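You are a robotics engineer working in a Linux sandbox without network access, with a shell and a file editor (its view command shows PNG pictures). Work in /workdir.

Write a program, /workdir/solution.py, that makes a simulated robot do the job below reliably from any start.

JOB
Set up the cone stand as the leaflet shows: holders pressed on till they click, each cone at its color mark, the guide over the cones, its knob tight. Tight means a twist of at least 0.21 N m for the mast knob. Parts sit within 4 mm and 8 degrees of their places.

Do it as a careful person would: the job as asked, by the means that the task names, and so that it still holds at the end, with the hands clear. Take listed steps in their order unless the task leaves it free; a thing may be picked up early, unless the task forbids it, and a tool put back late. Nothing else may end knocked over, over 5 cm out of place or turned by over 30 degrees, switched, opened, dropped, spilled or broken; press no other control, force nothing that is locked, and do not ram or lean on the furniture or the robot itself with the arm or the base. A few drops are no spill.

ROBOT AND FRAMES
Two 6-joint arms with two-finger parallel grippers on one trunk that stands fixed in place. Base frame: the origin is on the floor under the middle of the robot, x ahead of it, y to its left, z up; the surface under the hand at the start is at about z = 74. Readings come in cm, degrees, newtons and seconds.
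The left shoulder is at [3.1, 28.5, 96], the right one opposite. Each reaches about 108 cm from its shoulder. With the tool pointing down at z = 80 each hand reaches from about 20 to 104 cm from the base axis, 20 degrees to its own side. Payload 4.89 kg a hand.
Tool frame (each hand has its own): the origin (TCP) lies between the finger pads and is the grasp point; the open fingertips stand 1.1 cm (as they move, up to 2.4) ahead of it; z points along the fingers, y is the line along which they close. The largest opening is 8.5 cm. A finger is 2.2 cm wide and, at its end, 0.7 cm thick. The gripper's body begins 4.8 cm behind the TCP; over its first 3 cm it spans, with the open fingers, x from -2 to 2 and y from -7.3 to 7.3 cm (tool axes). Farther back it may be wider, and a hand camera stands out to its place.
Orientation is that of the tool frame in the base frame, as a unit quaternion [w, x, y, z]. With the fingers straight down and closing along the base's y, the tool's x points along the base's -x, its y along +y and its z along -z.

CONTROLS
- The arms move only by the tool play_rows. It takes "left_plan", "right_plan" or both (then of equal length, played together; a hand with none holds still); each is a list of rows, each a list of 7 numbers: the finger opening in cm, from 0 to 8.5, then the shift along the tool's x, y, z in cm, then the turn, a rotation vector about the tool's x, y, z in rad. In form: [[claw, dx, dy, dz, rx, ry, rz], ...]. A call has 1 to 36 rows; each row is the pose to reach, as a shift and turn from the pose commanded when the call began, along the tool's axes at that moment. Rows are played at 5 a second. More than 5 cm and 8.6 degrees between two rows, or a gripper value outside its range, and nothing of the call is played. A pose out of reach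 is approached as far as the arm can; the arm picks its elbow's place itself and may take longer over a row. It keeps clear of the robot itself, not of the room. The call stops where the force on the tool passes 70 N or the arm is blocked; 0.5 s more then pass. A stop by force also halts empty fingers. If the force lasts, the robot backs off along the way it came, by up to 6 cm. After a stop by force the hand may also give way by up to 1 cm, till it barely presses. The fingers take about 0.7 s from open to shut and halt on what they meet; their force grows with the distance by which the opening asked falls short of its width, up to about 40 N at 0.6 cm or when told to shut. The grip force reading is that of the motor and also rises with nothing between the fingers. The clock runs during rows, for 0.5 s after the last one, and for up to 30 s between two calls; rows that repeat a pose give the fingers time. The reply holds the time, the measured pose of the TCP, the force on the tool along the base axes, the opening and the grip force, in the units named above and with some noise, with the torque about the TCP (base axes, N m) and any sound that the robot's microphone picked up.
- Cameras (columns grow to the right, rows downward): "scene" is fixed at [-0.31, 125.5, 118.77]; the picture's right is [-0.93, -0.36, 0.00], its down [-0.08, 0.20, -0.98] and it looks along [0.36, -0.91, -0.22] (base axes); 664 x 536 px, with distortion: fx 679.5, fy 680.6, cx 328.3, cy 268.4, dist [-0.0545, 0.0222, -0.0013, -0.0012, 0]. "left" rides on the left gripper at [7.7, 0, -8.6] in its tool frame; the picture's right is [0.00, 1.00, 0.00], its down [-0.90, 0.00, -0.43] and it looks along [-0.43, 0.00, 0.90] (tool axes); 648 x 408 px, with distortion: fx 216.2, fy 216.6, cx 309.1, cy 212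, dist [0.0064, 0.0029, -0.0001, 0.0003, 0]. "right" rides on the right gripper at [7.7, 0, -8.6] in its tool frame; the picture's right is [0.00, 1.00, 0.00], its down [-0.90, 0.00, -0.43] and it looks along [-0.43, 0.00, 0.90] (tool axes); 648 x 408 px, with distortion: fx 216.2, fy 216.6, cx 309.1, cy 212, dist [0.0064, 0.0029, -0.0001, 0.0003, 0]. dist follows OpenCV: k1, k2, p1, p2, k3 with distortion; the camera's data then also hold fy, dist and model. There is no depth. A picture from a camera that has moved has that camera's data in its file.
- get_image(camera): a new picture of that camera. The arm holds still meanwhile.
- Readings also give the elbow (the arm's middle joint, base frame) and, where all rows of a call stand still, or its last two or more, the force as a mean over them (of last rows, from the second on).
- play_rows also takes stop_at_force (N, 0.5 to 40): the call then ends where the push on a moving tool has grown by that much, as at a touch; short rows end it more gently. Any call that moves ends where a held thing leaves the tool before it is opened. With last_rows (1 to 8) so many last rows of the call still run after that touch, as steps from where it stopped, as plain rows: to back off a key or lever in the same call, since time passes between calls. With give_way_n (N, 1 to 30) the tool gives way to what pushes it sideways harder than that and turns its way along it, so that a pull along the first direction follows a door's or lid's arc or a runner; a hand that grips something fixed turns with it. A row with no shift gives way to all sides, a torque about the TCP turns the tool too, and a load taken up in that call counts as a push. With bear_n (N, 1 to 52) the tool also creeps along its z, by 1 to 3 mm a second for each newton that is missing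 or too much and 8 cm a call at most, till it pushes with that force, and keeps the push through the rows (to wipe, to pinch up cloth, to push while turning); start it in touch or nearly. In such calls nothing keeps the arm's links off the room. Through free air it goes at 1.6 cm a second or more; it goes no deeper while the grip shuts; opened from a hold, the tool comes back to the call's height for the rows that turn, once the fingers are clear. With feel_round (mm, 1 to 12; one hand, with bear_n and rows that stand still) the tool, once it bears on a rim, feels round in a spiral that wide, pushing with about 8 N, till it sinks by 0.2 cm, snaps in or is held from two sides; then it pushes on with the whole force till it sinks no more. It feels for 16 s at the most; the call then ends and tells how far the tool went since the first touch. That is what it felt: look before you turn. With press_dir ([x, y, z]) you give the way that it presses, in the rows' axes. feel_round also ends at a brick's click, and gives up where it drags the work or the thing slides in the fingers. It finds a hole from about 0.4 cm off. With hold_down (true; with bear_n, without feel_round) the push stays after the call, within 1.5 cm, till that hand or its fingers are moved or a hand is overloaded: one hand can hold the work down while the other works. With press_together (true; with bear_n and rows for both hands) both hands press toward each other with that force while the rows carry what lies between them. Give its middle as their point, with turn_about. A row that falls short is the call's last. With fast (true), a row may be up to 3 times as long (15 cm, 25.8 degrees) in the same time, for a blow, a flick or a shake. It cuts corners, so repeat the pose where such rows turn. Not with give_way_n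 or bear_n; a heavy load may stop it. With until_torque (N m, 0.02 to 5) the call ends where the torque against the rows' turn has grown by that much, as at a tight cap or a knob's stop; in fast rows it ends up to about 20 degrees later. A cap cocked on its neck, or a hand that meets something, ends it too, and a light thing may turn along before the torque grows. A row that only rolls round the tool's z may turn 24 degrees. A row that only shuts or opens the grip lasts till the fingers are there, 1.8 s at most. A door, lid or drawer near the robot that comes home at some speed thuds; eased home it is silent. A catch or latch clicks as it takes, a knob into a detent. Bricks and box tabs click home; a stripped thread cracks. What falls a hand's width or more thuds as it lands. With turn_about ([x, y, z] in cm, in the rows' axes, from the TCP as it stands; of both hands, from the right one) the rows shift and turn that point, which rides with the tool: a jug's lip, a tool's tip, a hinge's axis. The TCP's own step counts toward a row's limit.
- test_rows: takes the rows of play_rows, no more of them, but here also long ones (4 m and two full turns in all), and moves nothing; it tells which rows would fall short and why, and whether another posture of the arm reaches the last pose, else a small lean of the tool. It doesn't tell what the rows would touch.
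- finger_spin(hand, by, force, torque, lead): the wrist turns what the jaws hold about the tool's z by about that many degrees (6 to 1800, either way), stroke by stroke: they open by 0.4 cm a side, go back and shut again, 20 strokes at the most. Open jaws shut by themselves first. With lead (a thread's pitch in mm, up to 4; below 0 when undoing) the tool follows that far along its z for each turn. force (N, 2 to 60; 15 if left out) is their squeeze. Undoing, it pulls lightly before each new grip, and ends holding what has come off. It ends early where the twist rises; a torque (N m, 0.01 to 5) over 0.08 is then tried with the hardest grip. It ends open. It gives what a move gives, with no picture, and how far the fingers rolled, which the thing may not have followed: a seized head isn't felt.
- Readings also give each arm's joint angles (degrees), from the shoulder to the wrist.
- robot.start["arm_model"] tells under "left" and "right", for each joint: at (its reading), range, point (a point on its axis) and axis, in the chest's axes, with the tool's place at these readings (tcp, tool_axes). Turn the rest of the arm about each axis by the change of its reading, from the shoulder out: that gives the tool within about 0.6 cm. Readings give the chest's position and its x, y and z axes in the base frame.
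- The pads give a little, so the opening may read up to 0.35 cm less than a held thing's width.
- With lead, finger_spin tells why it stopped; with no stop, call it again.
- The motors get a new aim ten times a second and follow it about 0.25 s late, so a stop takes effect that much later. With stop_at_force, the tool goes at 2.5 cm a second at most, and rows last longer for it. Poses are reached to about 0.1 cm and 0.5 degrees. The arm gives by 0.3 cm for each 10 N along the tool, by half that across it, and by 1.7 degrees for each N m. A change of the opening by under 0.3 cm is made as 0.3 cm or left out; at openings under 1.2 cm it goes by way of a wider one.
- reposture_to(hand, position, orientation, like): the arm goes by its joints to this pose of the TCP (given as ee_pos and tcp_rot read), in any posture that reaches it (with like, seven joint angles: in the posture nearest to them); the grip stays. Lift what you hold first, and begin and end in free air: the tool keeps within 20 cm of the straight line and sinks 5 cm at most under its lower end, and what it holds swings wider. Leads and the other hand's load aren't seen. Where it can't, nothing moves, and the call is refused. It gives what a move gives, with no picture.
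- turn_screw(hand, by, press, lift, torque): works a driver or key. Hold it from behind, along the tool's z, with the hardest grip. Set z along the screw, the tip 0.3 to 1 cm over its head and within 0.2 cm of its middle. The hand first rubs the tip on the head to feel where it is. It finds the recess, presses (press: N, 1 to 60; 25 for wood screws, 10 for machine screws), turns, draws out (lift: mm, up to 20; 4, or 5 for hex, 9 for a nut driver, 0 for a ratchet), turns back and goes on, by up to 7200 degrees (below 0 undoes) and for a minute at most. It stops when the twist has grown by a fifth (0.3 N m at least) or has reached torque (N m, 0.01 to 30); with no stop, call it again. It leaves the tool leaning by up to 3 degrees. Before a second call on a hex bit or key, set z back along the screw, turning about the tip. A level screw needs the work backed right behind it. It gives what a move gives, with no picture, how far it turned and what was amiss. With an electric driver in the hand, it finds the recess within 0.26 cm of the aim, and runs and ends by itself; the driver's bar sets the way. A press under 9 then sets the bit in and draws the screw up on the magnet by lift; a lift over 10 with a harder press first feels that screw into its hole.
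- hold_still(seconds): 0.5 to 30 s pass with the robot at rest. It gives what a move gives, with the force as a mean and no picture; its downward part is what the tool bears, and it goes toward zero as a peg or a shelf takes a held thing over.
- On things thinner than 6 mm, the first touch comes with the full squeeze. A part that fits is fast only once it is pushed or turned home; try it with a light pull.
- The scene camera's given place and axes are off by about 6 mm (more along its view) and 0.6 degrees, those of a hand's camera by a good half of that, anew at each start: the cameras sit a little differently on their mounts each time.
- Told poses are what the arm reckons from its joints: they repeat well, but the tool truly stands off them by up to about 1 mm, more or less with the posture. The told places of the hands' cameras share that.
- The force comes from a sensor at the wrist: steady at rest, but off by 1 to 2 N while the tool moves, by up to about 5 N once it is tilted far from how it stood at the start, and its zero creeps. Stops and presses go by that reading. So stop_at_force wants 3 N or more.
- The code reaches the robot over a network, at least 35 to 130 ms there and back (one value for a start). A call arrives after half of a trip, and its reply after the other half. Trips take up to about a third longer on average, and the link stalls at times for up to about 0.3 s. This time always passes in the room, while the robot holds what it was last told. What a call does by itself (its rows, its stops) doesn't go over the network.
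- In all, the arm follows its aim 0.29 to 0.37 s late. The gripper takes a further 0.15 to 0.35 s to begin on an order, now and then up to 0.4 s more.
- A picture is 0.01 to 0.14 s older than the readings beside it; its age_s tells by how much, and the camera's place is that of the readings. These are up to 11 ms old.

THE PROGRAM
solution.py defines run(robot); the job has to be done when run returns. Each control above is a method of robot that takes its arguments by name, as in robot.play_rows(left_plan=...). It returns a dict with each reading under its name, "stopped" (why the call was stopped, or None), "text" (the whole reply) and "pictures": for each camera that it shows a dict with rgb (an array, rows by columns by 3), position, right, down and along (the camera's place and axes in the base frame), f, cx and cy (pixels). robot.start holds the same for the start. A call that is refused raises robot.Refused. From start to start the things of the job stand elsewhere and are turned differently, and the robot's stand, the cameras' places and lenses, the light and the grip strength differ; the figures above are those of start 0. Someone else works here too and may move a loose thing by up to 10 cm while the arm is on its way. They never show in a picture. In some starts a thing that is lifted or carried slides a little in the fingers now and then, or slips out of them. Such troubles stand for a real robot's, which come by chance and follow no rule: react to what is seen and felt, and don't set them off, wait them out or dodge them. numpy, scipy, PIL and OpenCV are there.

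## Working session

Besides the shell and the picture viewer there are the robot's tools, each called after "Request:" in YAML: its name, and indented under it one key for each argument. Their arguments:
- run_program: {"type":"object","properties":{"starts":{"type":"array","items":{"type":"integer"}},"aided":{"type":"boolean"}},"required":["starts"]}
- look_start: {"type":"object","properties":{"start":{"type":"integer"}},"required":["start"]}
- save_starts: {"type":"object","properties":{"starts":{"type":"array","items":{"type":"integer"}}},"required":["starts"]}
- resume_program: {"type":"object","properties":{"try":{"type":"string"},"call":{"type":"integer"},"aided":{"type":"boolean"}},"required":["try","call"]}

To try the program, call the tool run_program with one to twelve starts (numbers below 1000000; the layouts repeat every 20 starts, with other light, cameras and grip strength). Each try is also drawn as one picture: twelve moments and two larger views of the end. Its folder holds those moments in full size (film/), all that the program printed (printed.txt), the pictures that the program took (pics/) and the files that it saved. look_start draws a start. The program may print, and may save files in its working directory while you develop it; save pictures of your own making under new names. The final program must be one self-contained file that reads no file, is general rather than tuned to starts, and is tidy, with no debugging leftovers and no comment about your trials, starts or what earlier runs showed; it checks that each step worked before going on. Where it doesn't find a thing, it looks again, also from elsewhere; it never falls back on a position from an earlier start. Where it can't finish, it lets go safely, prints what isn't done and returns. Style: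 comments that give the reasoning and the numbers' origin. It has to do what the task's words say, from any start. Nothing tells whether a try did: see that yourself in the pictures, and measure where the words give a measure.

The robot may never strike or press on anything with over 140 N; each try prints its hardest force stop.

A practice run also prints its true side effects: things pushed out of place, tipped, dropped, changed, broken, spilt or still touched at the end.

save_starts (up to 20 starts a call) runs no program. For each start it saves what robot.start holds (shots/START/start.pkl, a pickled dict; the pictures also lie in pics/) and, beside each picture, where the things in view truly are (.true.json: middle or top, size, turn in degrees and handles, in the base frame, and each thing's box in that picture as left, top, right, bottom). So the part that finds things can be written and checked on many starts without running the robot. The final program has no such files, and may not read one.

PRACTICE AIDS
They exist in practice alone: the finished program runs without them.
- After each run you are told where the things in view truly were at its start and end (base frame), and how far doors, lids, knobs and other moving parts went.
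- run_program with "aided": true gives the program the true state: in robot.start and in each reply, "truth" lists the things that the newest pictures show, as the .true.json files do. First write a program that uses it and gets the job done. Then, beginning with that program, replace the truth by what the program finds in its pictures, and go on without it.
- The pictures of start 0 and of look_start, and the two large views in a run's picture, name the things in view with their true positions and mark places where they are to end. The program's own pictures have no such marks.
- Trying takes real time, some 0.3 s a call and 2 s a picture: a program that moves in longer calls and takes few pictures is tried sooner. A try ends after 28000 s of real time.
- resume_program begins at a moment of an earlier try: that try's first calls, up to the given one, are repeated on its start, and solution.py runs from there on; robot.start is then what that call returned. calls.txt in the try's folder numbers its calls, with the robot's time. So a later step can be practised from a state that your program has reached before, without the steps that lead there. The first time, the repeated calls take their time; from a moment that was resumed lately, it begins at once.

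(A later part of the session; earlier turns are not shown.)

```bash
cd /workdir; sed -e "s/the force on the tool changed by.*got/force/" -e "s/ ff=[0-9.]*//" runs/009_start0/printed.txt | grep -v -E "shut:|lift:|over:" | cut -c1-330
```

```text
left [ 0.186 -0.135 -0.706] [-0.031  0.35   0.167] [49.954  6.528 75.833] [60.8    6.63  74.848] 0.5093037724503577
right [-0.139 -0.207  0.108] [0.056 0.088 0.025] [50.053  6.536 75.981] [60.907  6.621 74.985] 0.43167644930392285
holder hover [ 56.628 -16.104  74.995] -0.00029466346122312666 0.6860280857169488
holder at [ 56.584 -16.094  74.998] 0.0006609068776381938 0.6342056697230009 tcp [ 56.61 -16.15  78.6 ]
holder (0, 0, 0) err [0.071 0.054] sunk 1.20 [-0.5 -0.1  0. ] False
holder (0.1, 0, 0) err [-0.109  0.044] sunk 1.15 [-0.1 -0.3 -0.4] False
holder (0, 0.2, 0) err [-0.009 -0.016] sunk 1.17 [ 0.  -0.7  0.3] False
holder (-0.3, 0, 0) err [0.021 0.034] sunk 0.19 [ 0.5 -0.2 -0.6] True
  feel: t=85.2 p=[60.94 -4.61 82.63] f=[-0.2 -0.3  1.3] tq=[0.01 0.02 0.01] w=3.17 ['the right tool went since the first touch: [0.11, 0.02, -2.25]', 'stopped in row 3 (right hand): it sank and bears again, or is held from two sides; the commanded pose is now the measured one']
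   sunk 3.56 at [-0.072  0.112]
holder (0, 0, 1) err [0.    0.009] sunk 0.45 [-0.1 -0.3 -0.7] True
  feel: t=96.3 p=[60.96 -4.59 81.76] f=[0.3 0.1 1.7] tq=[0.03 0.05 0.  ] w=3.17 ['the right tool went since the first touch: [-0.01, 0.05, -0.84]', 'stopped in row 3 (right hand): it sank and bears again, or is held from two sides; the commanded pose is now the measured one']
   sunk 4.43 at [-0.06   0.089]
  home: t=97.5 p=[60.94 -4.61 81.34] f=[ 0.3 -0.5 -7.2] tq=[ 0.03 -0.02  0.  ] w=3.17 ["stopped in row 3 (right hand): force"]
  above seat [-0.079  0.083  1.148]
  bear: t=102.3 p=[60.96 -4.55 80.22] f=[-8.4 -1.5 26.1] tq=[-0.07  0.26  0.17] w=3.17 ['heard: snap']
  unload: t=103.3 p=[60.96 -4.55 80.23] f=[-3.7  0.8  8.7] tq=[0.01 0.17 0.15] w=3.17 []
mast hover [ 66.79  -15.344  74.978] 1.0893675883272365 0.8228236995888855
mast at [ 66.836 -15.307  74.966] 1.4019533054787119 0.789319369625685 tcp [ 66.8  -15.33  87.98]
mast (0, 0, 0) err [-0.056  0.03 ] sunk 1.18 [-0.2 -0.2 -0.7] False
mast (0.1, 0, 0) err [-0.006 -0.05 ] sunk 1.15 [-1.   1.2  0.4] False
mast (0, 0.1, 0) err [-0.016 -0.05 ] sunk 1.18 [ 0.3 -0.4 -0.8] False
mast (0, -0.2, 0) err [-0.026 -0.06 ] sunk 0.02 [-0.2 -0.2  0.9] True
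  feel: t=153.7 p=[67.28  6.85 89.59] f=[ 0.1 -0.5  1.3] tq=[-0.01  0.06  0.  ] w=1.8 ['the right tool went since the first touch: [0.0, 0.39, -2.99]', 'stopped in row 3 (right hand): it sank and bears again, or is held from two sides; the commanded pose is now the measured one']
   sunk 3.02 at [-0.068  0.124]
mast (-0.25, 0, 0) err [ 0.036 -0.013] sunk 1.22 [1.1 0.6 0. ] False
mast (0, 0, 4) err [-0.022 -0.011] sunk 0.02 [-0.2 -0.4  0.5] True
  feel: t=173.1 p=[67.13  6.67 89.58] f=[0.3 0.1 1.4] tq=[-0.03  0.02  0.01] w=1.8 ['the right tool went since the first touch: [-0.16, 0.05, -2.99]', 'stopped in row 3 (right hand): it sank and bears again, or is held from two sides; the commanded pose is now the measured one']
   sunk 3.03 at [-0.14   0.075]
mast (0, 0, 0.1) err [-0.016  0.025] sunk 1.16 [-1.2  0.3  0.1] False
  home: t=179.6 p=[67.31  6.63 89.57] f=[-4.3  0.5  5.9] tq=[0.11 0.44 0.04] w=1.8 []
  above seat [ 0.036 -0.016 -0.038]
mast in [-0.084 -0.003 -0.009] [-0.014  0.18   0.925] 0.7132691726007618
rod hover [ 66.881 -23.339  74.983] 0.19577679007486007 0.7155688300617958
rod at [ 66.887 -23.318  74.978] 0.2572081436050017 0.74164109825779 tcp [ 66.9  -23.35  89.75]
rod (0, 0, 0) err [ 0.089 -0.037] sunk 1.16 [ 0.2  0.  -0.5] False
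rod (0.1, 0, 0) err [0.049 0.073] sunk 1.23 [ 0.4 -0.2 -0.5] False
rod (0, 0.1, 0) err [-0.029  0.003] sunk 1.19 [ 0.1 -0.3 -0.4] False
rod (0, -0.2, 0) err [0.028 0.023] sunk 0.02 [ 0.3 -0.2  0.8] True
  feel: t=235.3 p=[ 67.37   6.39 105.3 ] f=[-0.5  0.1  7.8] tq=[-0.05  0.09  0.01] w=1.2 ['the right tool went since the first touch: [0.08, -0.01, -0.02]']
   sunk 0.05 at [ 0.1   -0.247]
rod (-0.25, 0, 0) err [-0.04   0.042] sunk 0.03 [0.3 0.  0.8] True
  feel: t=258.8 p=[ 67.15   6.58 105.31] f=[-0.3 -0.1  7.2] tq=[ 0.02  0.12 -0.01] w=1.2 ['the right tool went since the first touch: [0.1, -0.05, -0.01]']
   sunk 0.04 at [-0.15  -0.027]
rod (0, 0, 4) err [-0.033 -0.07 ] sunk 0.02 [0.1 0.1 0.9] True
  feel: t=280.1 p=[ 67.42   6.96 102.32] f=[-0.2 -0.5  1.1] tq=[0.03 0.01 0.  ] w=1.2 ['the right tool went since the first touch: [0.11, 0.46, -2.99]', 'stopped in row 3 (right hand): it sank and bears again, or is held from two sides; the commanded pose is now the measured one']
   sunk 3.03 at [0.123 0.175]
rod (0, 0, 0.1) err [-0.009 -0.017] sunk 1.17 [ 0.4  0.  -0.9] False
  home: t=286.4 p=[ 67.31   6.68 102.32] f=[ 0.1 -0.2  3.5] tq=[0.   0.09 0.01] w=1.2 []
  above seat [-0.005  0.044 -0.027]
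rod in [ 0.003  0.008 -0.005] [ 0.134 -0.094  0.962] 0.5986271323042855
guide hover [50.062  6.545 75.985] 0.43722463863774036 0.8779095841267579
guide at [50.061  6.559 75.985] 0.4713558695446982 0.7188498855691119 tcp [50.09  6.53 78.6 ]
guide (0, 0, 0) err [0.   0.03] sunk 1.21 [ 0.   0.1 -0.6] False
guide (0.1, 0, 0) err [0.005 0.001] sunk 1.21 [ 0.1 -0.3 -0.6] False
guide (0, 0.1, 0) err [0.02  0.081] sunk -0.02 [-0.1 -0.3  0.9] True
  feel: t=340.0 p=[ 67.34   6.87 104.43] f=[-0.1 -0.3  7.3] tq=[-0.07  0.03  0.01] w=2.81 ['the right tool went since the first touch: [0.06, 0.1, 0.0]']
   sunk 0.01 at [0.091 0.256]
guide (0, -0.2, 0) err [-0.015 -0.008] sunk -0.02 [0.2 0.1 0.6] True
  feel: t=362.3 p=[ 67.22   6.53 104.42] f=[-0.1  0.   7.1] tq=[0.05 0.   0.01] w=2.81 ['the right tool went since the first touch: [-0.04, 0.11, -0.01]']
   sunk 0.02 at [-0.039 -0.068]
guide (-0.25, 0, 0) err [ 0.026 -0.019] sunk -0.03 [ 0.4 -0.1  0.6] True
  feel: t=383.4 p=[ 67.07   6.69 104.43] f=[ 0.3 -0.1  7.2] tq=[-0.05 -0.06  0.  ] w=2.81 ['the right tool went since the first touch: [0.01, 0.08, -0.01]']
   sunk 0.01 at [-0.178  0.087]
guide (0, 0, 4) err [-0.095  0.035] sunk -0.01 [ 0.5 -0.1  0.7] True
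  feel: t=406.8 p=[ 67.25   6.67 104.42] f=[ 0.5 -0.1  7.3] tq=[-0.01 -0.03  0.01] w=2.81 ['the right tool went since the first touch: [0.05, -0.03, -0.01]']
   sunk 0.02 at [0.021 0.046]
guide (0, 0, 0.1) err [ 0.016 -0.034] sunk 1.17 [ 0.5 -0.2 -0.5] False
  home: t=412.1 p=[ 67.22   6.55 102.4 ] f=[ 0.3 -0.4  7.1] tq=[-0.02  0.19  0.01] w=2.81 []
  above seat [-0.044 -0.063  0.065]
guide in [0.042 0.073 0.002] [ 0.071 -0.059  1.826] 0.17615391560684954
```

```bash
cd /workdir; ls -la . dev runs; cat dev/p1_geom.py dev/p2_models.py
```

```text
.:
total 68
drwxr-xr-x  7 agent agent  4096 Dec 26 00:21 .
drwxr-xr-x 22 root  root   4096 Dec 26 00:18 ..
drwxr-xr-x  2 agent agent  4096 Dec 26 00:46 dev
-rw-r--r--  1 agent agent   595 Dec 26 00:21 lst.py
-rw-r--r--  1 agent agent   723 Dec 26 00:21 lst2.py
-rw-r--r--  1 agent agent   500 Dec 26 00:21 mont.py
drwxr-xr-x  2 agent agent  4096 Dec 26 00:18 pics
drwxr-xr-x 10 agent agent  4096 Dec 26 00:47 runs
drwxr-xr-x 22 agent agent  4096 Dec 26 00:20 shots
-rw-r--r--  1 agent agent 27817 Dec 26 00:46 solution.py
drwxr-xr-x  3 agent agent  4096 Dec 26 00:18 start0

dev:
total 104
drwxr-xr-x 2 agent agent 4096 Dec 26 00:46 .
drwxr-xr-x 7 agent agent 4096 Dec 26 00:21 ..
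-rw-r--r-- 1 agent agent  293 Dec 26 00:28 cal0.pkl
-rw-r--r-- 1 agent agent 2040 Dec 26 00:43 dv.py
-rw-r--r-- 1 agent agent  600 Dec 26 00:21 e1.py
-rw-r--r-- 1 agent agent 1382 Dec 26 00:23 e2.py
-rw-r--r-- 1 agent agent 1675 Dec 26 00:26 e3.py
-rw-r--r-- 1 agent agent 5075 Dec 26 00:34 e4.py
-rw-r--r-- 1 agent agent 1017 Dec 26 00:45 e5.py
-rw-r--r-- 1 agent agent 6213 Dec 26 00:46 e6.py
-rw-r--r-- 1 agent agent 2850 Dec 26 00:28 m0.py
-rw-r--r-- 1 agent agent 1811 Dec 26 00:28 m1.py
-rw-r--r-- 1 agent agent 2237 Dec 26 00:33 m2.py
-rw-r--r-- 1 agent agent  482 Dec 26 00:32 m3.py
-rw-r--r-- 1 agent agent 1909 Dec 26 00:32 p1_geom.py
-rw-r--r-- 1 agent agent 9350 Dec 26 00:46 p2_models.py
-rw-r--r-- 1 agent agent 8098 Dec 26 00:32 p3_vision.py
-rw-r--r-- 1 agent agent  663 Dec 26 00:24 pk.py
-rw-r--r-- 1 agent agent  779 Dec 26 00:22 sheet.py
-rw-r--r-- 1 agent agent 2247 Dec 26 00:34 x_hand.py
-rw-r--r-- 1 agent agent 1935 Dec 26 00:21 xlib.py

runs:
total 40
drwxr-xr-x 10 agent agent 4096 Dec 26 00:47 .
drwxr-xr-x  7 agent agent 4096 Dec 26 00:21 ..
drwxr-xr-x  3 agent agent 4096 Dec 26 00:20 002_start1
drwxr-xr-x  4 agent agent 4096 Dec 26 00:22 003_start0
drwxr-xr-x  4 agent agent 4096 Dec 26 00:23 004_start0
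drwxr-xr-x  4 agent agent 4096 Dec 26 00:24 005_start0
drwxr-xr-x  4 agent agent 4096 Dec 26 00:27 006_start0
drwxr-xr-x  4 agent agent 4096 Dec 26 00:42 007_start0
drwxr-xr-x  4 agent agent 4096 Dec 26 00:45 008_start0
drwxr-xr-x  4 agent agent 4096 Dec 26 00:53 009_start0
import itertools

import cv2
import numpy as np
from scipy.ndimage import gaussian_filter1d, maximum_filter
from scipy.spatial.transform import Rotation

# ---------------------------------------------------------------- geometry (cm, degrees)

X, Y, Z = np.eye(3)


def unit(v):
    return v / np.maximum(np.linalg.norm(v, axis=-1, keepdims=True), 1e-9)


def turn(axis, degrees):
    return Rotation.from_rotvec(unit(np.asarray(axis, float)) * np.radians(degrees)).as_matrix()


def rotvec(R):
    return Rotation.from_matrix(R).as_rotvec()


def swing(a, b):
    """The shortest turn that takes direction a to direction b."""
    return turn(np.cross(a, b), angle(a, b))


def angle(a, b):
    return np.degrees(np.arccos(np.clip(unit(a) @ unit(b), -1, 1)))


def wrap(degrees, period=360.0):
    return (degrees + period / 2) % period - period / 2


def flat(v):
    """Length of a vector as seen from above."""
    return np.linalg.norm(np.asarray(v)[..., :2], axis=-1)


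class Pose:
    """A place p and axes R. pose @ pose chains two, pose @ points moves points."""

    def __init__(self, p=(0, 0, 0), R=np.eye(3)):
        self.p, self.R = np.array(p, float), np.array(R, float)

    def __matmul__(self, other):
        if isinstance(other, Pose):
            return Pose(self.p + self.R @ other.p, self.R @ other.R)
        return np.asarray(other, float) @ self.R.T + self.p

    def inv(self):
        return Pose(-self.R.T @ self.p, self.R.T)

    def shifted(self, d):
        return Pose(self.p + d, self.R)

    def nudged(self, twist):
        return Pose(self.p + twist[:3], Rotation.from_rotvec(twist[3:]).as_matrix() @ self.R)

    @property
    def yaw(self):
        return np.degrees(np.arctan2(self.R[1, 0] - self.R[0, 1], self.R[0, 0] + self.R[1, 1]))

    @property
    def up(self):
        return self.R[:, 2]

    @property
    def tilt(self):
        return angle(self.up, Z)


# ---------------------------------------------------------------- shapes of the kit

BRIGHT, DARK, EITHER = 1, -1, 0   # how the inner side of an edge compares with the outer side


class Shape:
    """The edges of a part that show in a picture, and convex solids that say what it hides.

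    Its origin is the middle of its foot, z is up, and x points to the back of the stand.
    """

    def __init__(self, spacing=0.3):
        self.spacing = spacing
        self.edges = np.zeros((0, 11))   # point, tangent, outward direction, polarity, edge number
        self.barrels = []                # round flanks, whose outline depends on the viewpoint
        self.solids = []                 # each an array of planes n . x <= d

    def _add(self, points, tangents, outward, polarity):
        number = self.edges[-1, 10] + 1 if len(self.edges) else 0
        columns = [np.broadcast_to(a, points.shape) for a in (points, tangents, outward)]
        columns.append(np.tile([polarity, number], (len(points), 1)))
        self.edges = np.vstack([self.edges, np.hstack(columns)])

    def line(self, a, b, outward, polarity=EITHER):
        a, b = np.array(a, float), np.array(b, float)
        n = max(3, int(np.linalg.norm(b - a) / self.spacing))
        margin = min(0.2 / np.linalg.norm(b - a), 0.25)   # corners are blurred, so keep off them
        self._add(a + np.linspace(margin, 1 - margin, n)[:, None] * (b - a), unit(b - a), outward, polarity)

    def outline(self, corners, z, polarity=EITHER):
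        """A level polygon, corners counter-clockwise."""
        for a, b in zip(corners, corners[1:] + corners[:1]):
            self.line((*a, z), (*b, z), unit(np.array([b[1] - a[1], a[0] - b[0], 0.0])), polarity)

    def circle(self, radius, z, polarity=EITHER, at=(0, 0)):
        a = np.linspace(0, 2 * np.pi, max(16, int(2 * np.pi * radius / self.spacing)), endpoint=False)
        out = np.stack([np.cos(a), np.sin(a), 0 * a], 1)
        self._add(out * radius + (*at, z), np.cross(Z, out), out, polarity)

    def solid(self, corners, z0, z1):
        planes = [(0, 0, 1, z1), (0, 0, -1, -z0)]
        for a, b in zip(corners, corners[1:] + corners[:1]):
            n = unit(np.array([b[1] - a[1], a[0] - b[0]], float))
            planes.append((*n, 0, n @ a))
        self.solids.append(np.array(planes, float))

    def prism(self, corners, z0, z1, top=EITHER, foot=None, uprights=None):
        """A solid with its top edges and, where a polarity is given, its foot and upright edges."""
        self.solid(corners, z0, z1)
        self.outline(corners, z1, top)
        if foot is not None:
            self.outline(corners, z0, foot)
        if uprights is not None:
            for c in corners:
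                self.line((*c, z0), (*c, z1), unit(np.append(c - np.mean(corners, 0), 0)), uprights)

    def barrel(self, r0, z0, r1, z1, polarity=EITHER, at=(0, 0)):
        """A round solid from radius r0 at height z0 to r1 at z1; polarity None leaves its outline out."""
        a = np.linspace(0, 2 * np.pi, 16, endpoint=False)
        n = unit(np.stack([np.cos(a), np.sin(a), np.full(16, (r0 - r1) / (z1 - z0))], 1))
        foot = np.stack([np.cos(a), np.sin(a), 0 * a], 1) * r0 * np.cos(np.pi / 16) + (*at, z0)
        self.solids.append(np.vstack([np.c_[n, (n * foot).sum(1)], (0, 0, 1, z1), (0, 0, -1, -z0)]))
        if polarity is not None:
            self.barrels.append((r0, z0, r1, z1, polarity, at))

    def edges_from(self, eye):
        """All edges, with the outlines of the round flanks as seen from eye (in the part's axes)."""
        found = [self.edges]
        for k, (r0, z0, r1, z1, polarity, at) in enumerate(self.barrels):
            e = eye - (*at, 0)
            grazing = (r0 + (r1 - r0) * (e[2] - z0) / (z1 - z0)) / max(flat(e), 1e-6)
            if abs(grazing) < 0.95:
                t = np.linspace(0.08, 0.92, max(3, int((z1 - z0) / self.spacing)))[:, None]
                for a in np.arctan2(e[1], e[0]) + np.arccos(grazing) * np.array([1, -1]):
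                    out = np.array([np.cos(a), np.sin(a), 0])
                    low, high = out * r0 + (*at, z0), out * r1 + (*at, z1)
                    rest = np.r_[unit(high - low), out, polarity, -1 - k]
                    found.append(np.hstack([low + t * (high - low), np.tile(rest, (len(t), 1))]))
        return np.vstack(found)

    def hides(self, eye, points):
        """Which of the points lie behind one of the solids, seen from eye (all in the part's axes)."""
        hidden = np.zeros(len(points), bool)
        for planes in self.solids:
            rate = (points - eye) @ planes[:, :3].T
            rate = np.where(np.abs(rate) < 1e-9, 1e-9, rate)
            t = (planes[:, 3] - 0.015 - planes[:, :3] @ eye) / rate   # 0.015: a part's own edges stay visible
            enter = np.where(rate < 0, t, 0).max(1)
            hidden |= enter < np.minimum(np.where(rate > 0, t, 1).min(1), 1)
        return hidden


def rectangle(x0, x1, y0, y1):
    return [(x0, y0), (x1, y0), (x1, y1), (x0, y1)]


def square(side, x=0.0, y=0.0):
    return rectangle(x - side / 2, x + side / 2, y - side / 2, y + side / 2)


# The sizes of the kit, measured in calibrated close-ups of the hand cameras (good to about 0.03 cm).
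PIN_Y = (11.25, 3.75, -3.75, -11.25)   # marks 1 to 4; the base's origin lies in the middle of this row
PLATE_TOP, PIN_TOP = 1.6, 7.6
SOCKET_X, SOCKET_TOP = 6.4, 4.6
MARK_X = -4.0
HOLDER_TOP, FLANGE_TOP = 4.5, 0.5
CONE_TOP = 11.3
MAST_TOP, MAST_BORE = 14.0, 3.0
COLLAR_TOP, ROD_SHOULDER, ROD_TOP = 12.15, 14.25, 15.55
HUB_TOP, BAR_TOP = 2.2, 1.2
GUIDE_REST = 1.0                       # the guide lies on blocks this high
KNOB_TOP = 1.8


def base_shape():
    s = Shape(0.5)
    s.solid([(-4.9, -15.2), (4.0, -15.2), (8.4, -3.8), (8.4, 3.8), (4.0, 15.2), (-4.9, 15.2)], 0, PLATE_TOP)
    s.line((-4.95, -13.5, PLATE_TOP - 0.15), (-4.95, 13.5, PLATE_TOP - 0.15), -X)
    s.line((8.4, -3.2, PLATE_TOP), (8.4, 3.2, PLATE_TOP), X)
    for side in (1, -1):
        s.line((-3, 15.38 * side, PLATE_TOP), (2.6, 15.38 * side, PLATE_TOP), Y * side)
        s.line((4.63, 13.73 * side, PLATE_TOP), (8.03, 4.73 * side, PLATE_TOP), unit(np.array([9.0, 3.4 * side, 0])))
    s.spacing = 0.3
    s.prism(square(3.2, SOCKET_X), PLATE_TOP, SOCKET_TOP, uprights=EITHER)
    s.outline(square(1.86, SOCKET_X), SOCKET_TOP, DARK)
    for y in PIN_Y:
        z = PLATE_TOP + 0.05   # the marks are labels; their front edges blend with that of the plate
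        s.line((MARK_X + 0.7, y - 2, z), (MARK_X + 0.7, y + 2, z), X)
        for side in (1, -1):
            s.line((MARK_X - 0.7, y + 2 * side, z), (MARK_X + 0.7, y + 2 * side, z), Y * side)
        s.barrel(0.3, PLATE_TOP, 0.3, PIN_TOP - 0.7, at=(0, y))
    return s


def holder_shape():
    s = Shape(0.25)
    s.barrel(2.4, 0, 2.4, FLANGE_TOP, None)
    s.barrel(1.72, FLANGE_TOP, 1.37, HOLDER_TOP - 0.3)
    s.circle(2.4, 0)
    s.circle(2.4, FLANGE_TOP, BRIGHT)
    s.circle(1.2, HOLDER_TOP)
    s.circle(0.32, HOLDER_TOP, DARK)
    return s


def cone_shape():
    s = Shape(0.3)
    s.barrel(2.87, 1.0, 2.03, 9.8)
    s.barrel(1.25, 9.8, 1.15, CONE_TOP, None)
    s.circle(2.82, 1.1)
    s.circle(1.15, CONE_TOP, BRIGHT)
    s.circle(0.83, CONE_TOP, DARK)
    s.circle(1.27, 10.4, BRIGHT)
    return s


def mast_shape():
    s = Shape(0.3)
    s.prism(square(1.78), 0, MAST_TOP, uprights=EITHER)
    s.outline(square(1.25), MAST_TOP, DARK)
    return s


def rod_shape():
    s = Shape(0.25)
    s.prism(square(2.6), COLLAR_TOP - 0.35, COLLAR_TOP, foot=EITHER)
    s.prism(square(1.18), 0, ROD_SHOULDER, uprights=EITHER)
    s.barrel(0.3, ROD_SHOULDER, 0.3, ROD_TOP)
    return s


def guide_shape():
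    s = Shape(0.3)
    s.prism(square(2.8), 0, HUB_TOP, BRIGHT, uprights=EITHER)
    s.outline(square(1.25), HUB_TOP, DARK)
    s.solid(rectangle(-SOCKET_X, -1.4, -0.7, 0.7), 0, BAR_TOP)
    for side in (1, -1):
        s.line((0.8 - SOCKET_X, 0.7 * side, BAR_TOP), (-1.4, 0.7 * side, BAR_TOP), Y * side, BRIGHT)
    s.spacing = 0.5
    s.prism(rectangle(-SOCKET_X - 0.8, -SOCKET_X + 0.8, -12.8, 12.8), 0, BAR_TOP, BRIGHT, BRIGHT)
    for y in PIN_Y:
        s.circle(0.3, BAR_TOP, DARK, (-SOCKET_X, y))
    return s


def knob_shape():
    s = Shape(0.2)
    s.barrel(1.45, 0, 1.45, KNOB_TOP - 0.3, DARK)
    s.circle(1.42, 0.1, DARK)
    s.circle(1.43, KNOB_TOP - 0.3, DARK)
    return s


def fingertip(opening):
    """How far the fingertips stand ahead of the TCP: they swing on 5.7 cm links, from 1.1 (open) to 2.4."""
    return 2.4 - 5.715 + np.sqrt(5.715 ** 2 - (opening / 2 - 0.6) ** 2)


def gripper_shape(opening):
    """Solids, a little on the large side, for what the hand hides from its own camera."""
    s, tip, w = Shape(), fingertip(opening), opening / 2
    for side in (1, -1):
        s.solid(rectangle(-1.2, 1.2, *sorted((side * (w + 0.02), side * (w + 1.0)))), tip - 3.9, tip + 0.1)
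        s.solid(rectangle(-0.9, 0.9, *sorted((side * (w + 0.5), side * (w + 1.7)))), tip - 4.0, tip - 1.8)
        s.solid(rectangle(-1.5, 1.5, *sorted((side * (w + 0.3), side * (w + 3.4)))), -9.0, tip - 4.0)
        s.solid(rectangle(-2.1, 2.1, *sorted((side * (w + 0.1), side * (w + 1.8)))), -9.0, tip - 3.7)
    s.solid(rectangle(-2.1, 2.1, -w - 0.5, w + 0.5), -9.0, -5.3)
    s.solid(rectangle(-3.2, 3.2, -4.0, 4.0), -12.0, -6.3)
    return s
```

```bash
cd /workdir; cat dev/p3_vision.py dev/x_hand.py dev/dv.py
```

```text
# ---------------------------------------------------------------- measuring in pictures

class View:
    """One picture, with the camera's place corrected by the calibrated error of its mount."""

    def __init__(self, picture, mount, hand=None):
        axes = np.stack([picture["right"], picture["down"], picture["along"]], 1)
        self.told = Pose(picture["position"], Rotation.from_matrix(axes).as_matrix())
        self.camera = self.told @ mount
        self.focal = np.array([picture["f"], picture.get("fy", picture["f"])])
        self.centre = np.array([picture["cx"], picture["cy"]])
        self.dist = picture.get("dist", np.zeros(5))
        self.rgb = np.asarray(picture["rgb"], np.float32)
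        self.screens = [hand] if hand else []   # (shape, pose) of what is known to stand in the way

    def project(self, points):
        q = self.camera.inv() @ points
        depth = np.maximum(q[..., 2], 0.1)
        x, y = np.clip(q[..., 0] / depth, -3, 3), np.clip(q[..., 1] / depth, -3, 3)
        k1, k2, p1, p2, k3 = self.dist
        r = x * x + y * y
        radial = 1 + r * (k1 + r * (k2 + r * k3))
        bent = [x * radial + 2 * p1 * x * y + p2 * (r + 2 * x * x), y * radial + p1 * (r + 2 * y * y) + 2 * p2 * x * y]
        return np.stack(bent, -1) * self.focal + self.centre

    def shows(self, points, screens=()):
        """Which points lie in the picture and aren't hidden by the hand or by the (shape, pose) screens."""
        uv = self.project(points)
        seen = ((uv > 4) & (uv < np.array(self.rgb.shape[1::-1]) - 5)).all(1)
        seen &= (points - self.camera.p) @ self.camera.R[:, 2] > 2
        for shape, pose in (*self.screens, *screens):
            back = pose.inv()
            seen[seen] = ~shape.hides(back @ self.camera.p, back @ points[seen])
        return seen

    def sample(self, uv, image=None):
        uv = np.asarray(uv, np.float32)
        return cv2.remap(self.rgb if image is None else image, uv[..., 0], uv[..., 1], cv2.INTER_LINEAR,
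                         borderMode=cv2.BORDER_REPLICATE)

    def match(self, shape, pose, reach, screens=()):
        """Looks across each visible edge of the shape, up to reach pixels, for its edge in the picture.

        Returns the edges (in the base frame), their normals in the picture, how far off the edge was
        found, and a weight from 0 (none found) to 1 (a clear one).
        """
        edges = shape.edges_from(pose.inv() @ self.camera.p)
        edges = np.hstack([pose @ edges[:, :3], edges[:, 3:6] @ pose.R.T, edges[:, 6:9] @ pose.R.T, edges[:, 9:]])
        edges = edges[self.shows(edges[:, :3], [(shape, pose), *screens])]
        if not len(edges):
            return edges, np.zeros((0, 2)), np.zeros(0), np.zeros(0)
        uv = self.project(edges[:, :3])
        along = unit(self.project(edges[:, :3] + 0.01 * edges[:, 3:6]) - uv)
        normal = along[:, ::-1] * (1, -1)
        normal *= np.where(((self.project(edges[:, :3] + 0.01 * edges[:, 6:9]) - uv) * normal).sum(1) < 0, -1, 1)[:, None]
        steps = np.arange(-np.ceil(reach) - 2, np.ceil(reach) + 2.1, 0.5)
        across = uv[:, None] + steps[:, None] * normal[:, None]
        profile = np.mean([self.sample(across + k * along[:, None]) for k in (-1, 0, 1)], 0)
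        slope = 2 * gaussian_filter1d(profile, 1.2, axis=1, order=1, mode="nearest")
        polarity = edges[:, 9:10]
        strength = np.where(polarity == EITHER, np.sqrt((slope ** 2).mean(2)), -polarity * slope.mean(2))
        # Contrast counts against the brightness nearby, so that an edge in shadow is as good as one in the light.
        contrast = strength / (gaussian_filter1d(profile.mean(2), 3, axis=1, mode="nearest") + 30)
        clarity = np.clip((contrast - 0.012) / 0.05, 0, 1)
        peak = (strength >= np.roll(strength, 1, 1)) & (strength > np.roll(strength, -1, 1)) & (np.abs(steps) <= reach)
        merit = peak * clarity * np.sqrt(np.maximum(contrast, 0)) * np.exp(-(steps / reach) ** 2)
        row, best = np.arange(len(uv)), np.clip(merit.argmax(1), 1, len(steps) - 2)
        a, b, c = (strength[row, best + k] for k in (-1, 0, 1))
        offset = steps[best] + 0.5 * np.clip(0.5 * (a - c) / np.minimum(a - 2 * b + c, -1e-6), -1, 1)
        return edges, normal, offset, clarity[row, best] * (merit[row, best] > 0)

    def gradient(self, points, normal):
        """Pixels along the normal for each cm that the points move (base axes)."""
        uv = self.project(points)
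        return np.stack([((self.project(points + 0.01 * a) - uv) * normal).sum(1) for a in (X, Y, Z)], 1) / 0.01


class Belief:
    """What is known of a pose before looking: sigma is in cm and degrees, along and about the given axes."""

    def __init__(self, pose, sigma, axes=np.eye(3)):
        self.pose = pose
        scaled = np.kron(np.eye(2), axes) / np.r_[sigma[:3], np.radians(sigma[3:])]
        self.information = scaled @ scaled.T

    def pull(self, pose):
        return self.information @ np.r_[self.pose.p - pose.p, rotvec(self.pose.R @ pose.R.T)]


EDGE_NOISE = 0.6   # px; more than one edge point's scatter, since neighbours share their errors


def edge_rows(view, shape, pose, reach, screens):
    """One weighted linear equation for each edge found: by the part's twist, by the camera's, and the misfit."""
    edges, normal, offset, weight = view.match(shape, pose, reach, screens)
    points = edges[:, :3]
    g = view.gradient(points, normal)
    w = np.sqrt(weight / (1 + (offset / (0.3 * reach)) ** 2) ** 2) / (EDGE_NOISE * max(1, reach / 2))
    by_part = np.hstack([g, np.cross(points - pose.p, g)])
    by_camera = -np.hstack([g @ view.told.R, np.cross(points - view.camera.p, g) @ view.told.R])
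    return by_part * w[:, None], by_camera * w[:, None], offset * w


def fit(shape, belief, views, screens=(), reaches=(6, 4, 3, 2, 1.5, 1.5), start=None):
    """Moves a shape till its edges lie on those in the pictures (Gauss-Newton, with a narrowing search)."""
    pose = start or belief.pose
    for reach in reaches:
        H, b = belief.information.copy(), belief.pull(pose)
        for view in views:
            J, _, misfit = edge_rows(view, shape, pose, reach, screens)
            H, b = H + J.T @ J, b + J.T @ misfit
        pose = pose.nudged(np.linalg.solve(H, b))
    return pose


def agreement(shape, pose, views, screens=()):
    """The share of the visible edge points that the pictures bear out to within a pixel."""
    hits = []
    for view in views:
        _, _, offset, weight = view.match(shape, pose, 2, screens)
        hits.append(np.minimum(2 * weight, 1) * np.exp(-(offset / 1.0) ** 2))
    hits = np.concatenate(hits)
    return hits.sum() / max(len(hits), 25)


def calibrate(views, things, mount):
    """Finds the error of a hand camera's mount from parts that it saw under several rolls and tilts.

    things is a list of (shape, belief); the parts' poses are refined along with the mount.
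    """
    poses = [belief.pose for _, belief in things]
    as_told = Belief(Pose(), (0.5, 0.5, 0.5, 0.5, 0.5, 0.5))   # the mount is off by some mm and tenths of a degree
    for reach in (8, 8, 6, 6, 4, 3, 2, 2, 1.5, 1.5):
        H, b = np.zeros((6 + 6 * len(things),) * 2), np.zeros(6 + 6 * len(things))
        H[:6, :6], b[:6] = as_told.information, as_told.pull(mount)
        for k, (shape, belief) in enumerate(things):
            own = np.arange(6 * k + 6, 6 * k + 12)
            H[np.ix_(own, own)], b[own] = belief.information, belief.pull(poses[k])
            both = np.r_[:6, own]
            for view in views:
                view.camera = view.told @ mount
                by_part, by_camera, misfit = edge_rows(view, shape, poses[k], reach, ())
                J = np.hstack([by_camera, by_part])
                H[np.ix_(both, both)] += J.T @ J
                b[both] += J.T @ misfit
        step = np.linalg.solve(H, b).reshape(-1, 6)
        mount = mount.nudged(step[0])
        poses = [pose.nudged(twist) for pose, twist in zip(poses, step[1:])]
    for view in views:
        view.camera = view.told @ mount
    return mount, poses


import pickle
np.set_printoptions(precision=3,suppress=True,linewidth=170)
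DOWN = np.diag([-1.0, 1.0, -1.0])
def tool_axes(yaw=0.0, lean=0.0): return turn(Z, yaw) @ turn(Y, -lean) @ DOWN
LOG=[]
class Hand:
    def __init__(self, robot, side):
        self.robot, self.side, self.mount, self.opening = robot, side, Pose(), 8.5
        self.read(robot.start)
    def read(self, reply):
        w, x, y, z = reply[self.side + "_tcp_rot"]
        self.pose = Pose(reply[self.side + "_ee_pos"], Rotation.from_quat([x, y, z, w]).as_matrix())
        self.width = reply[self.side + "_width"]
        self.force = np.array(reply[self.side + "_force"]); self.torque=np.array(reply[self.side + "_ft_torque"])
        self.reply=reply
        return reply
    def brief(self,tag):
        r=self.reply
        extra=[l for l in r['text'].split('\n') if not l.startswith(('time_s','left_','right_','chest','left joints','right joints'))]
        print(f"  {tag}: t={r['time_s']} p={self.pose.p} f={self.force} tq={self.torque} w={self.width} ff={r[self.side+'_finger_force']}",extra)
    def play(self, rows, **o):
        return self.read(self.robot.play_rows(**{self.side + "_plan": [[float(v) for v in r] for r in rows]}, **o))
    def move(self, goal, step=4.0, hold=0, **o):
        d = self.pose.inv() @ goal; w = rotvec(d.R)
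        n = int(np.ceil(max(np.linalg.norm(d.p) / step, np.degrees(np.linalg.norm(w)) / 8, 1)))
        if n+hold>36:
            self.move(self.pose@Pose(d.p/2,Rotation.from_rotvec(w/2).as_matrix()),step,**o); return self.move(goal,step,hold,**o)
        rows = [[self.opening, *(d.p * k / n), *(w * k / n)] for k in range(1, n + 1)]
        r=self.play(rows + rows[-1:] * hold, **o)
        if r['stopped'] and not o: self.brief('STOP')
        return r
    def by(self,d,**o): return self.move(self.pose.shifted(d),**o)
    def jaws(self, opening, n=2):
        self.opening = opening
        return self.play([[opening, 0, 0, 0, 0, 0, 0]] * n)
    def look(self,tag=''):
        pic=self.robot.get_image(camera=self.side)["pictures"][self.side]
        LOG.append((tag,self.side,pic,self.pose.p,self.pose.R,self.width,self.mount.p,self.mount.R))
        return View(pic, self.mount, (gripper_shape(self.width), self.pose))
# dev helpers
import pickle,sys,os
HERE=os.path.dirname(os.path.abspath(__file__))
for f in ('p1_geom.py','p2_models.py','p3_vision.py'): exec(open(os.path.join(HERE,f)).read())
np.set_printoptions(precision=3,suppress=True,linewidth=170)
def overlay(view,items,sc=3,crop=None,screens=(),g=0.7,label=''):
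    im=cv2.resize(view.rgb[:,:,::-1],None,fx=sc,fy=sc,interpolation=cv2.INTER_CUBIC); im=(255*(np.clip(im,0,255)/255)**g).astype(np.uint8)
    allp=[]
    for shape,pose in items:
        e,n,o,w=view.match(shape,pose,2,[s for s in screens if s[1] is not pose])
        if not len(e): continue
        uv=(view.project(e[:,:3])+0.5)*sc-0.5; allp.append(uv)
        for p,oo,ww in zip(uv,o,w):
            c=(0,255,0) if ww>0.3 and abs(oo)<0.8 else (0,200,255) if ww>0.3 else (0,0,255)
            cv2.circle(im,(int(p[0]*16),int(p[1]*16)),14,c,-1,cv2.LINE_AA,4)
    if crop:
        c=np.vstack(allp) if allp else np.array([[300*sc,200*sc]]); c=(c.max(0)+c.min(0))/2
        im=cv2.getRectSubPix(im,crop,(float(int(c[0])),float(int(c[1]))))
    cv2.putText(im,label,(3,14),0,0.5,(0,255,255),1)
    return im
def sheet(ims,cols,out='/tmp/a.png'):
    h=max(i.shape[0] for i in ims); w=max(i.shape[1] for i in ims)
    ims=[cv2.copyMakeBorder(i,0,h-i.shape[0],0,w-i.shape[1],0) for i in ims]
    while len(ims)%cols: ims.append(ims[0]*0)
    cv2.imwrite(out,np.vstack([np.hstack(ims[i:i+cols]) for i in range(0,len(ims),cols)]))
def load(run):
    import glob
    d=glob.glob(os.path.join(HERE,'../runs/%03d_*'%run))[0]
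    out=[]
    for tag,side,pic,p,R,w,mp,mR in pickle.load(open(d+'/log.pkl','rb')):
        v=View(pic,Pose(mp,mR),(gripper_shape(w),Pose(p,R))); v.tag=tag; v.side=side; v.tool=Pose(p,R); v.width=w; out.append(v)
    return out
def crop(v,x0=220,x1=400,y0=130,y1=330,sc=2.5,g=0.7,im=None):
    im=cv2.resize(v.rgb[y0:y1,x0:x1,::-1],None,fx=sc,fy=sc,interpolation=cv2.INTER_CUBIC); im=(255*(np.clip(im,0,255)/255)**g).astype(np.uint8)[::-1,::-1].copy()
    cv2.putText(im,v.tag,(3,14),0,0.5,(0,255,255),1); return im
```

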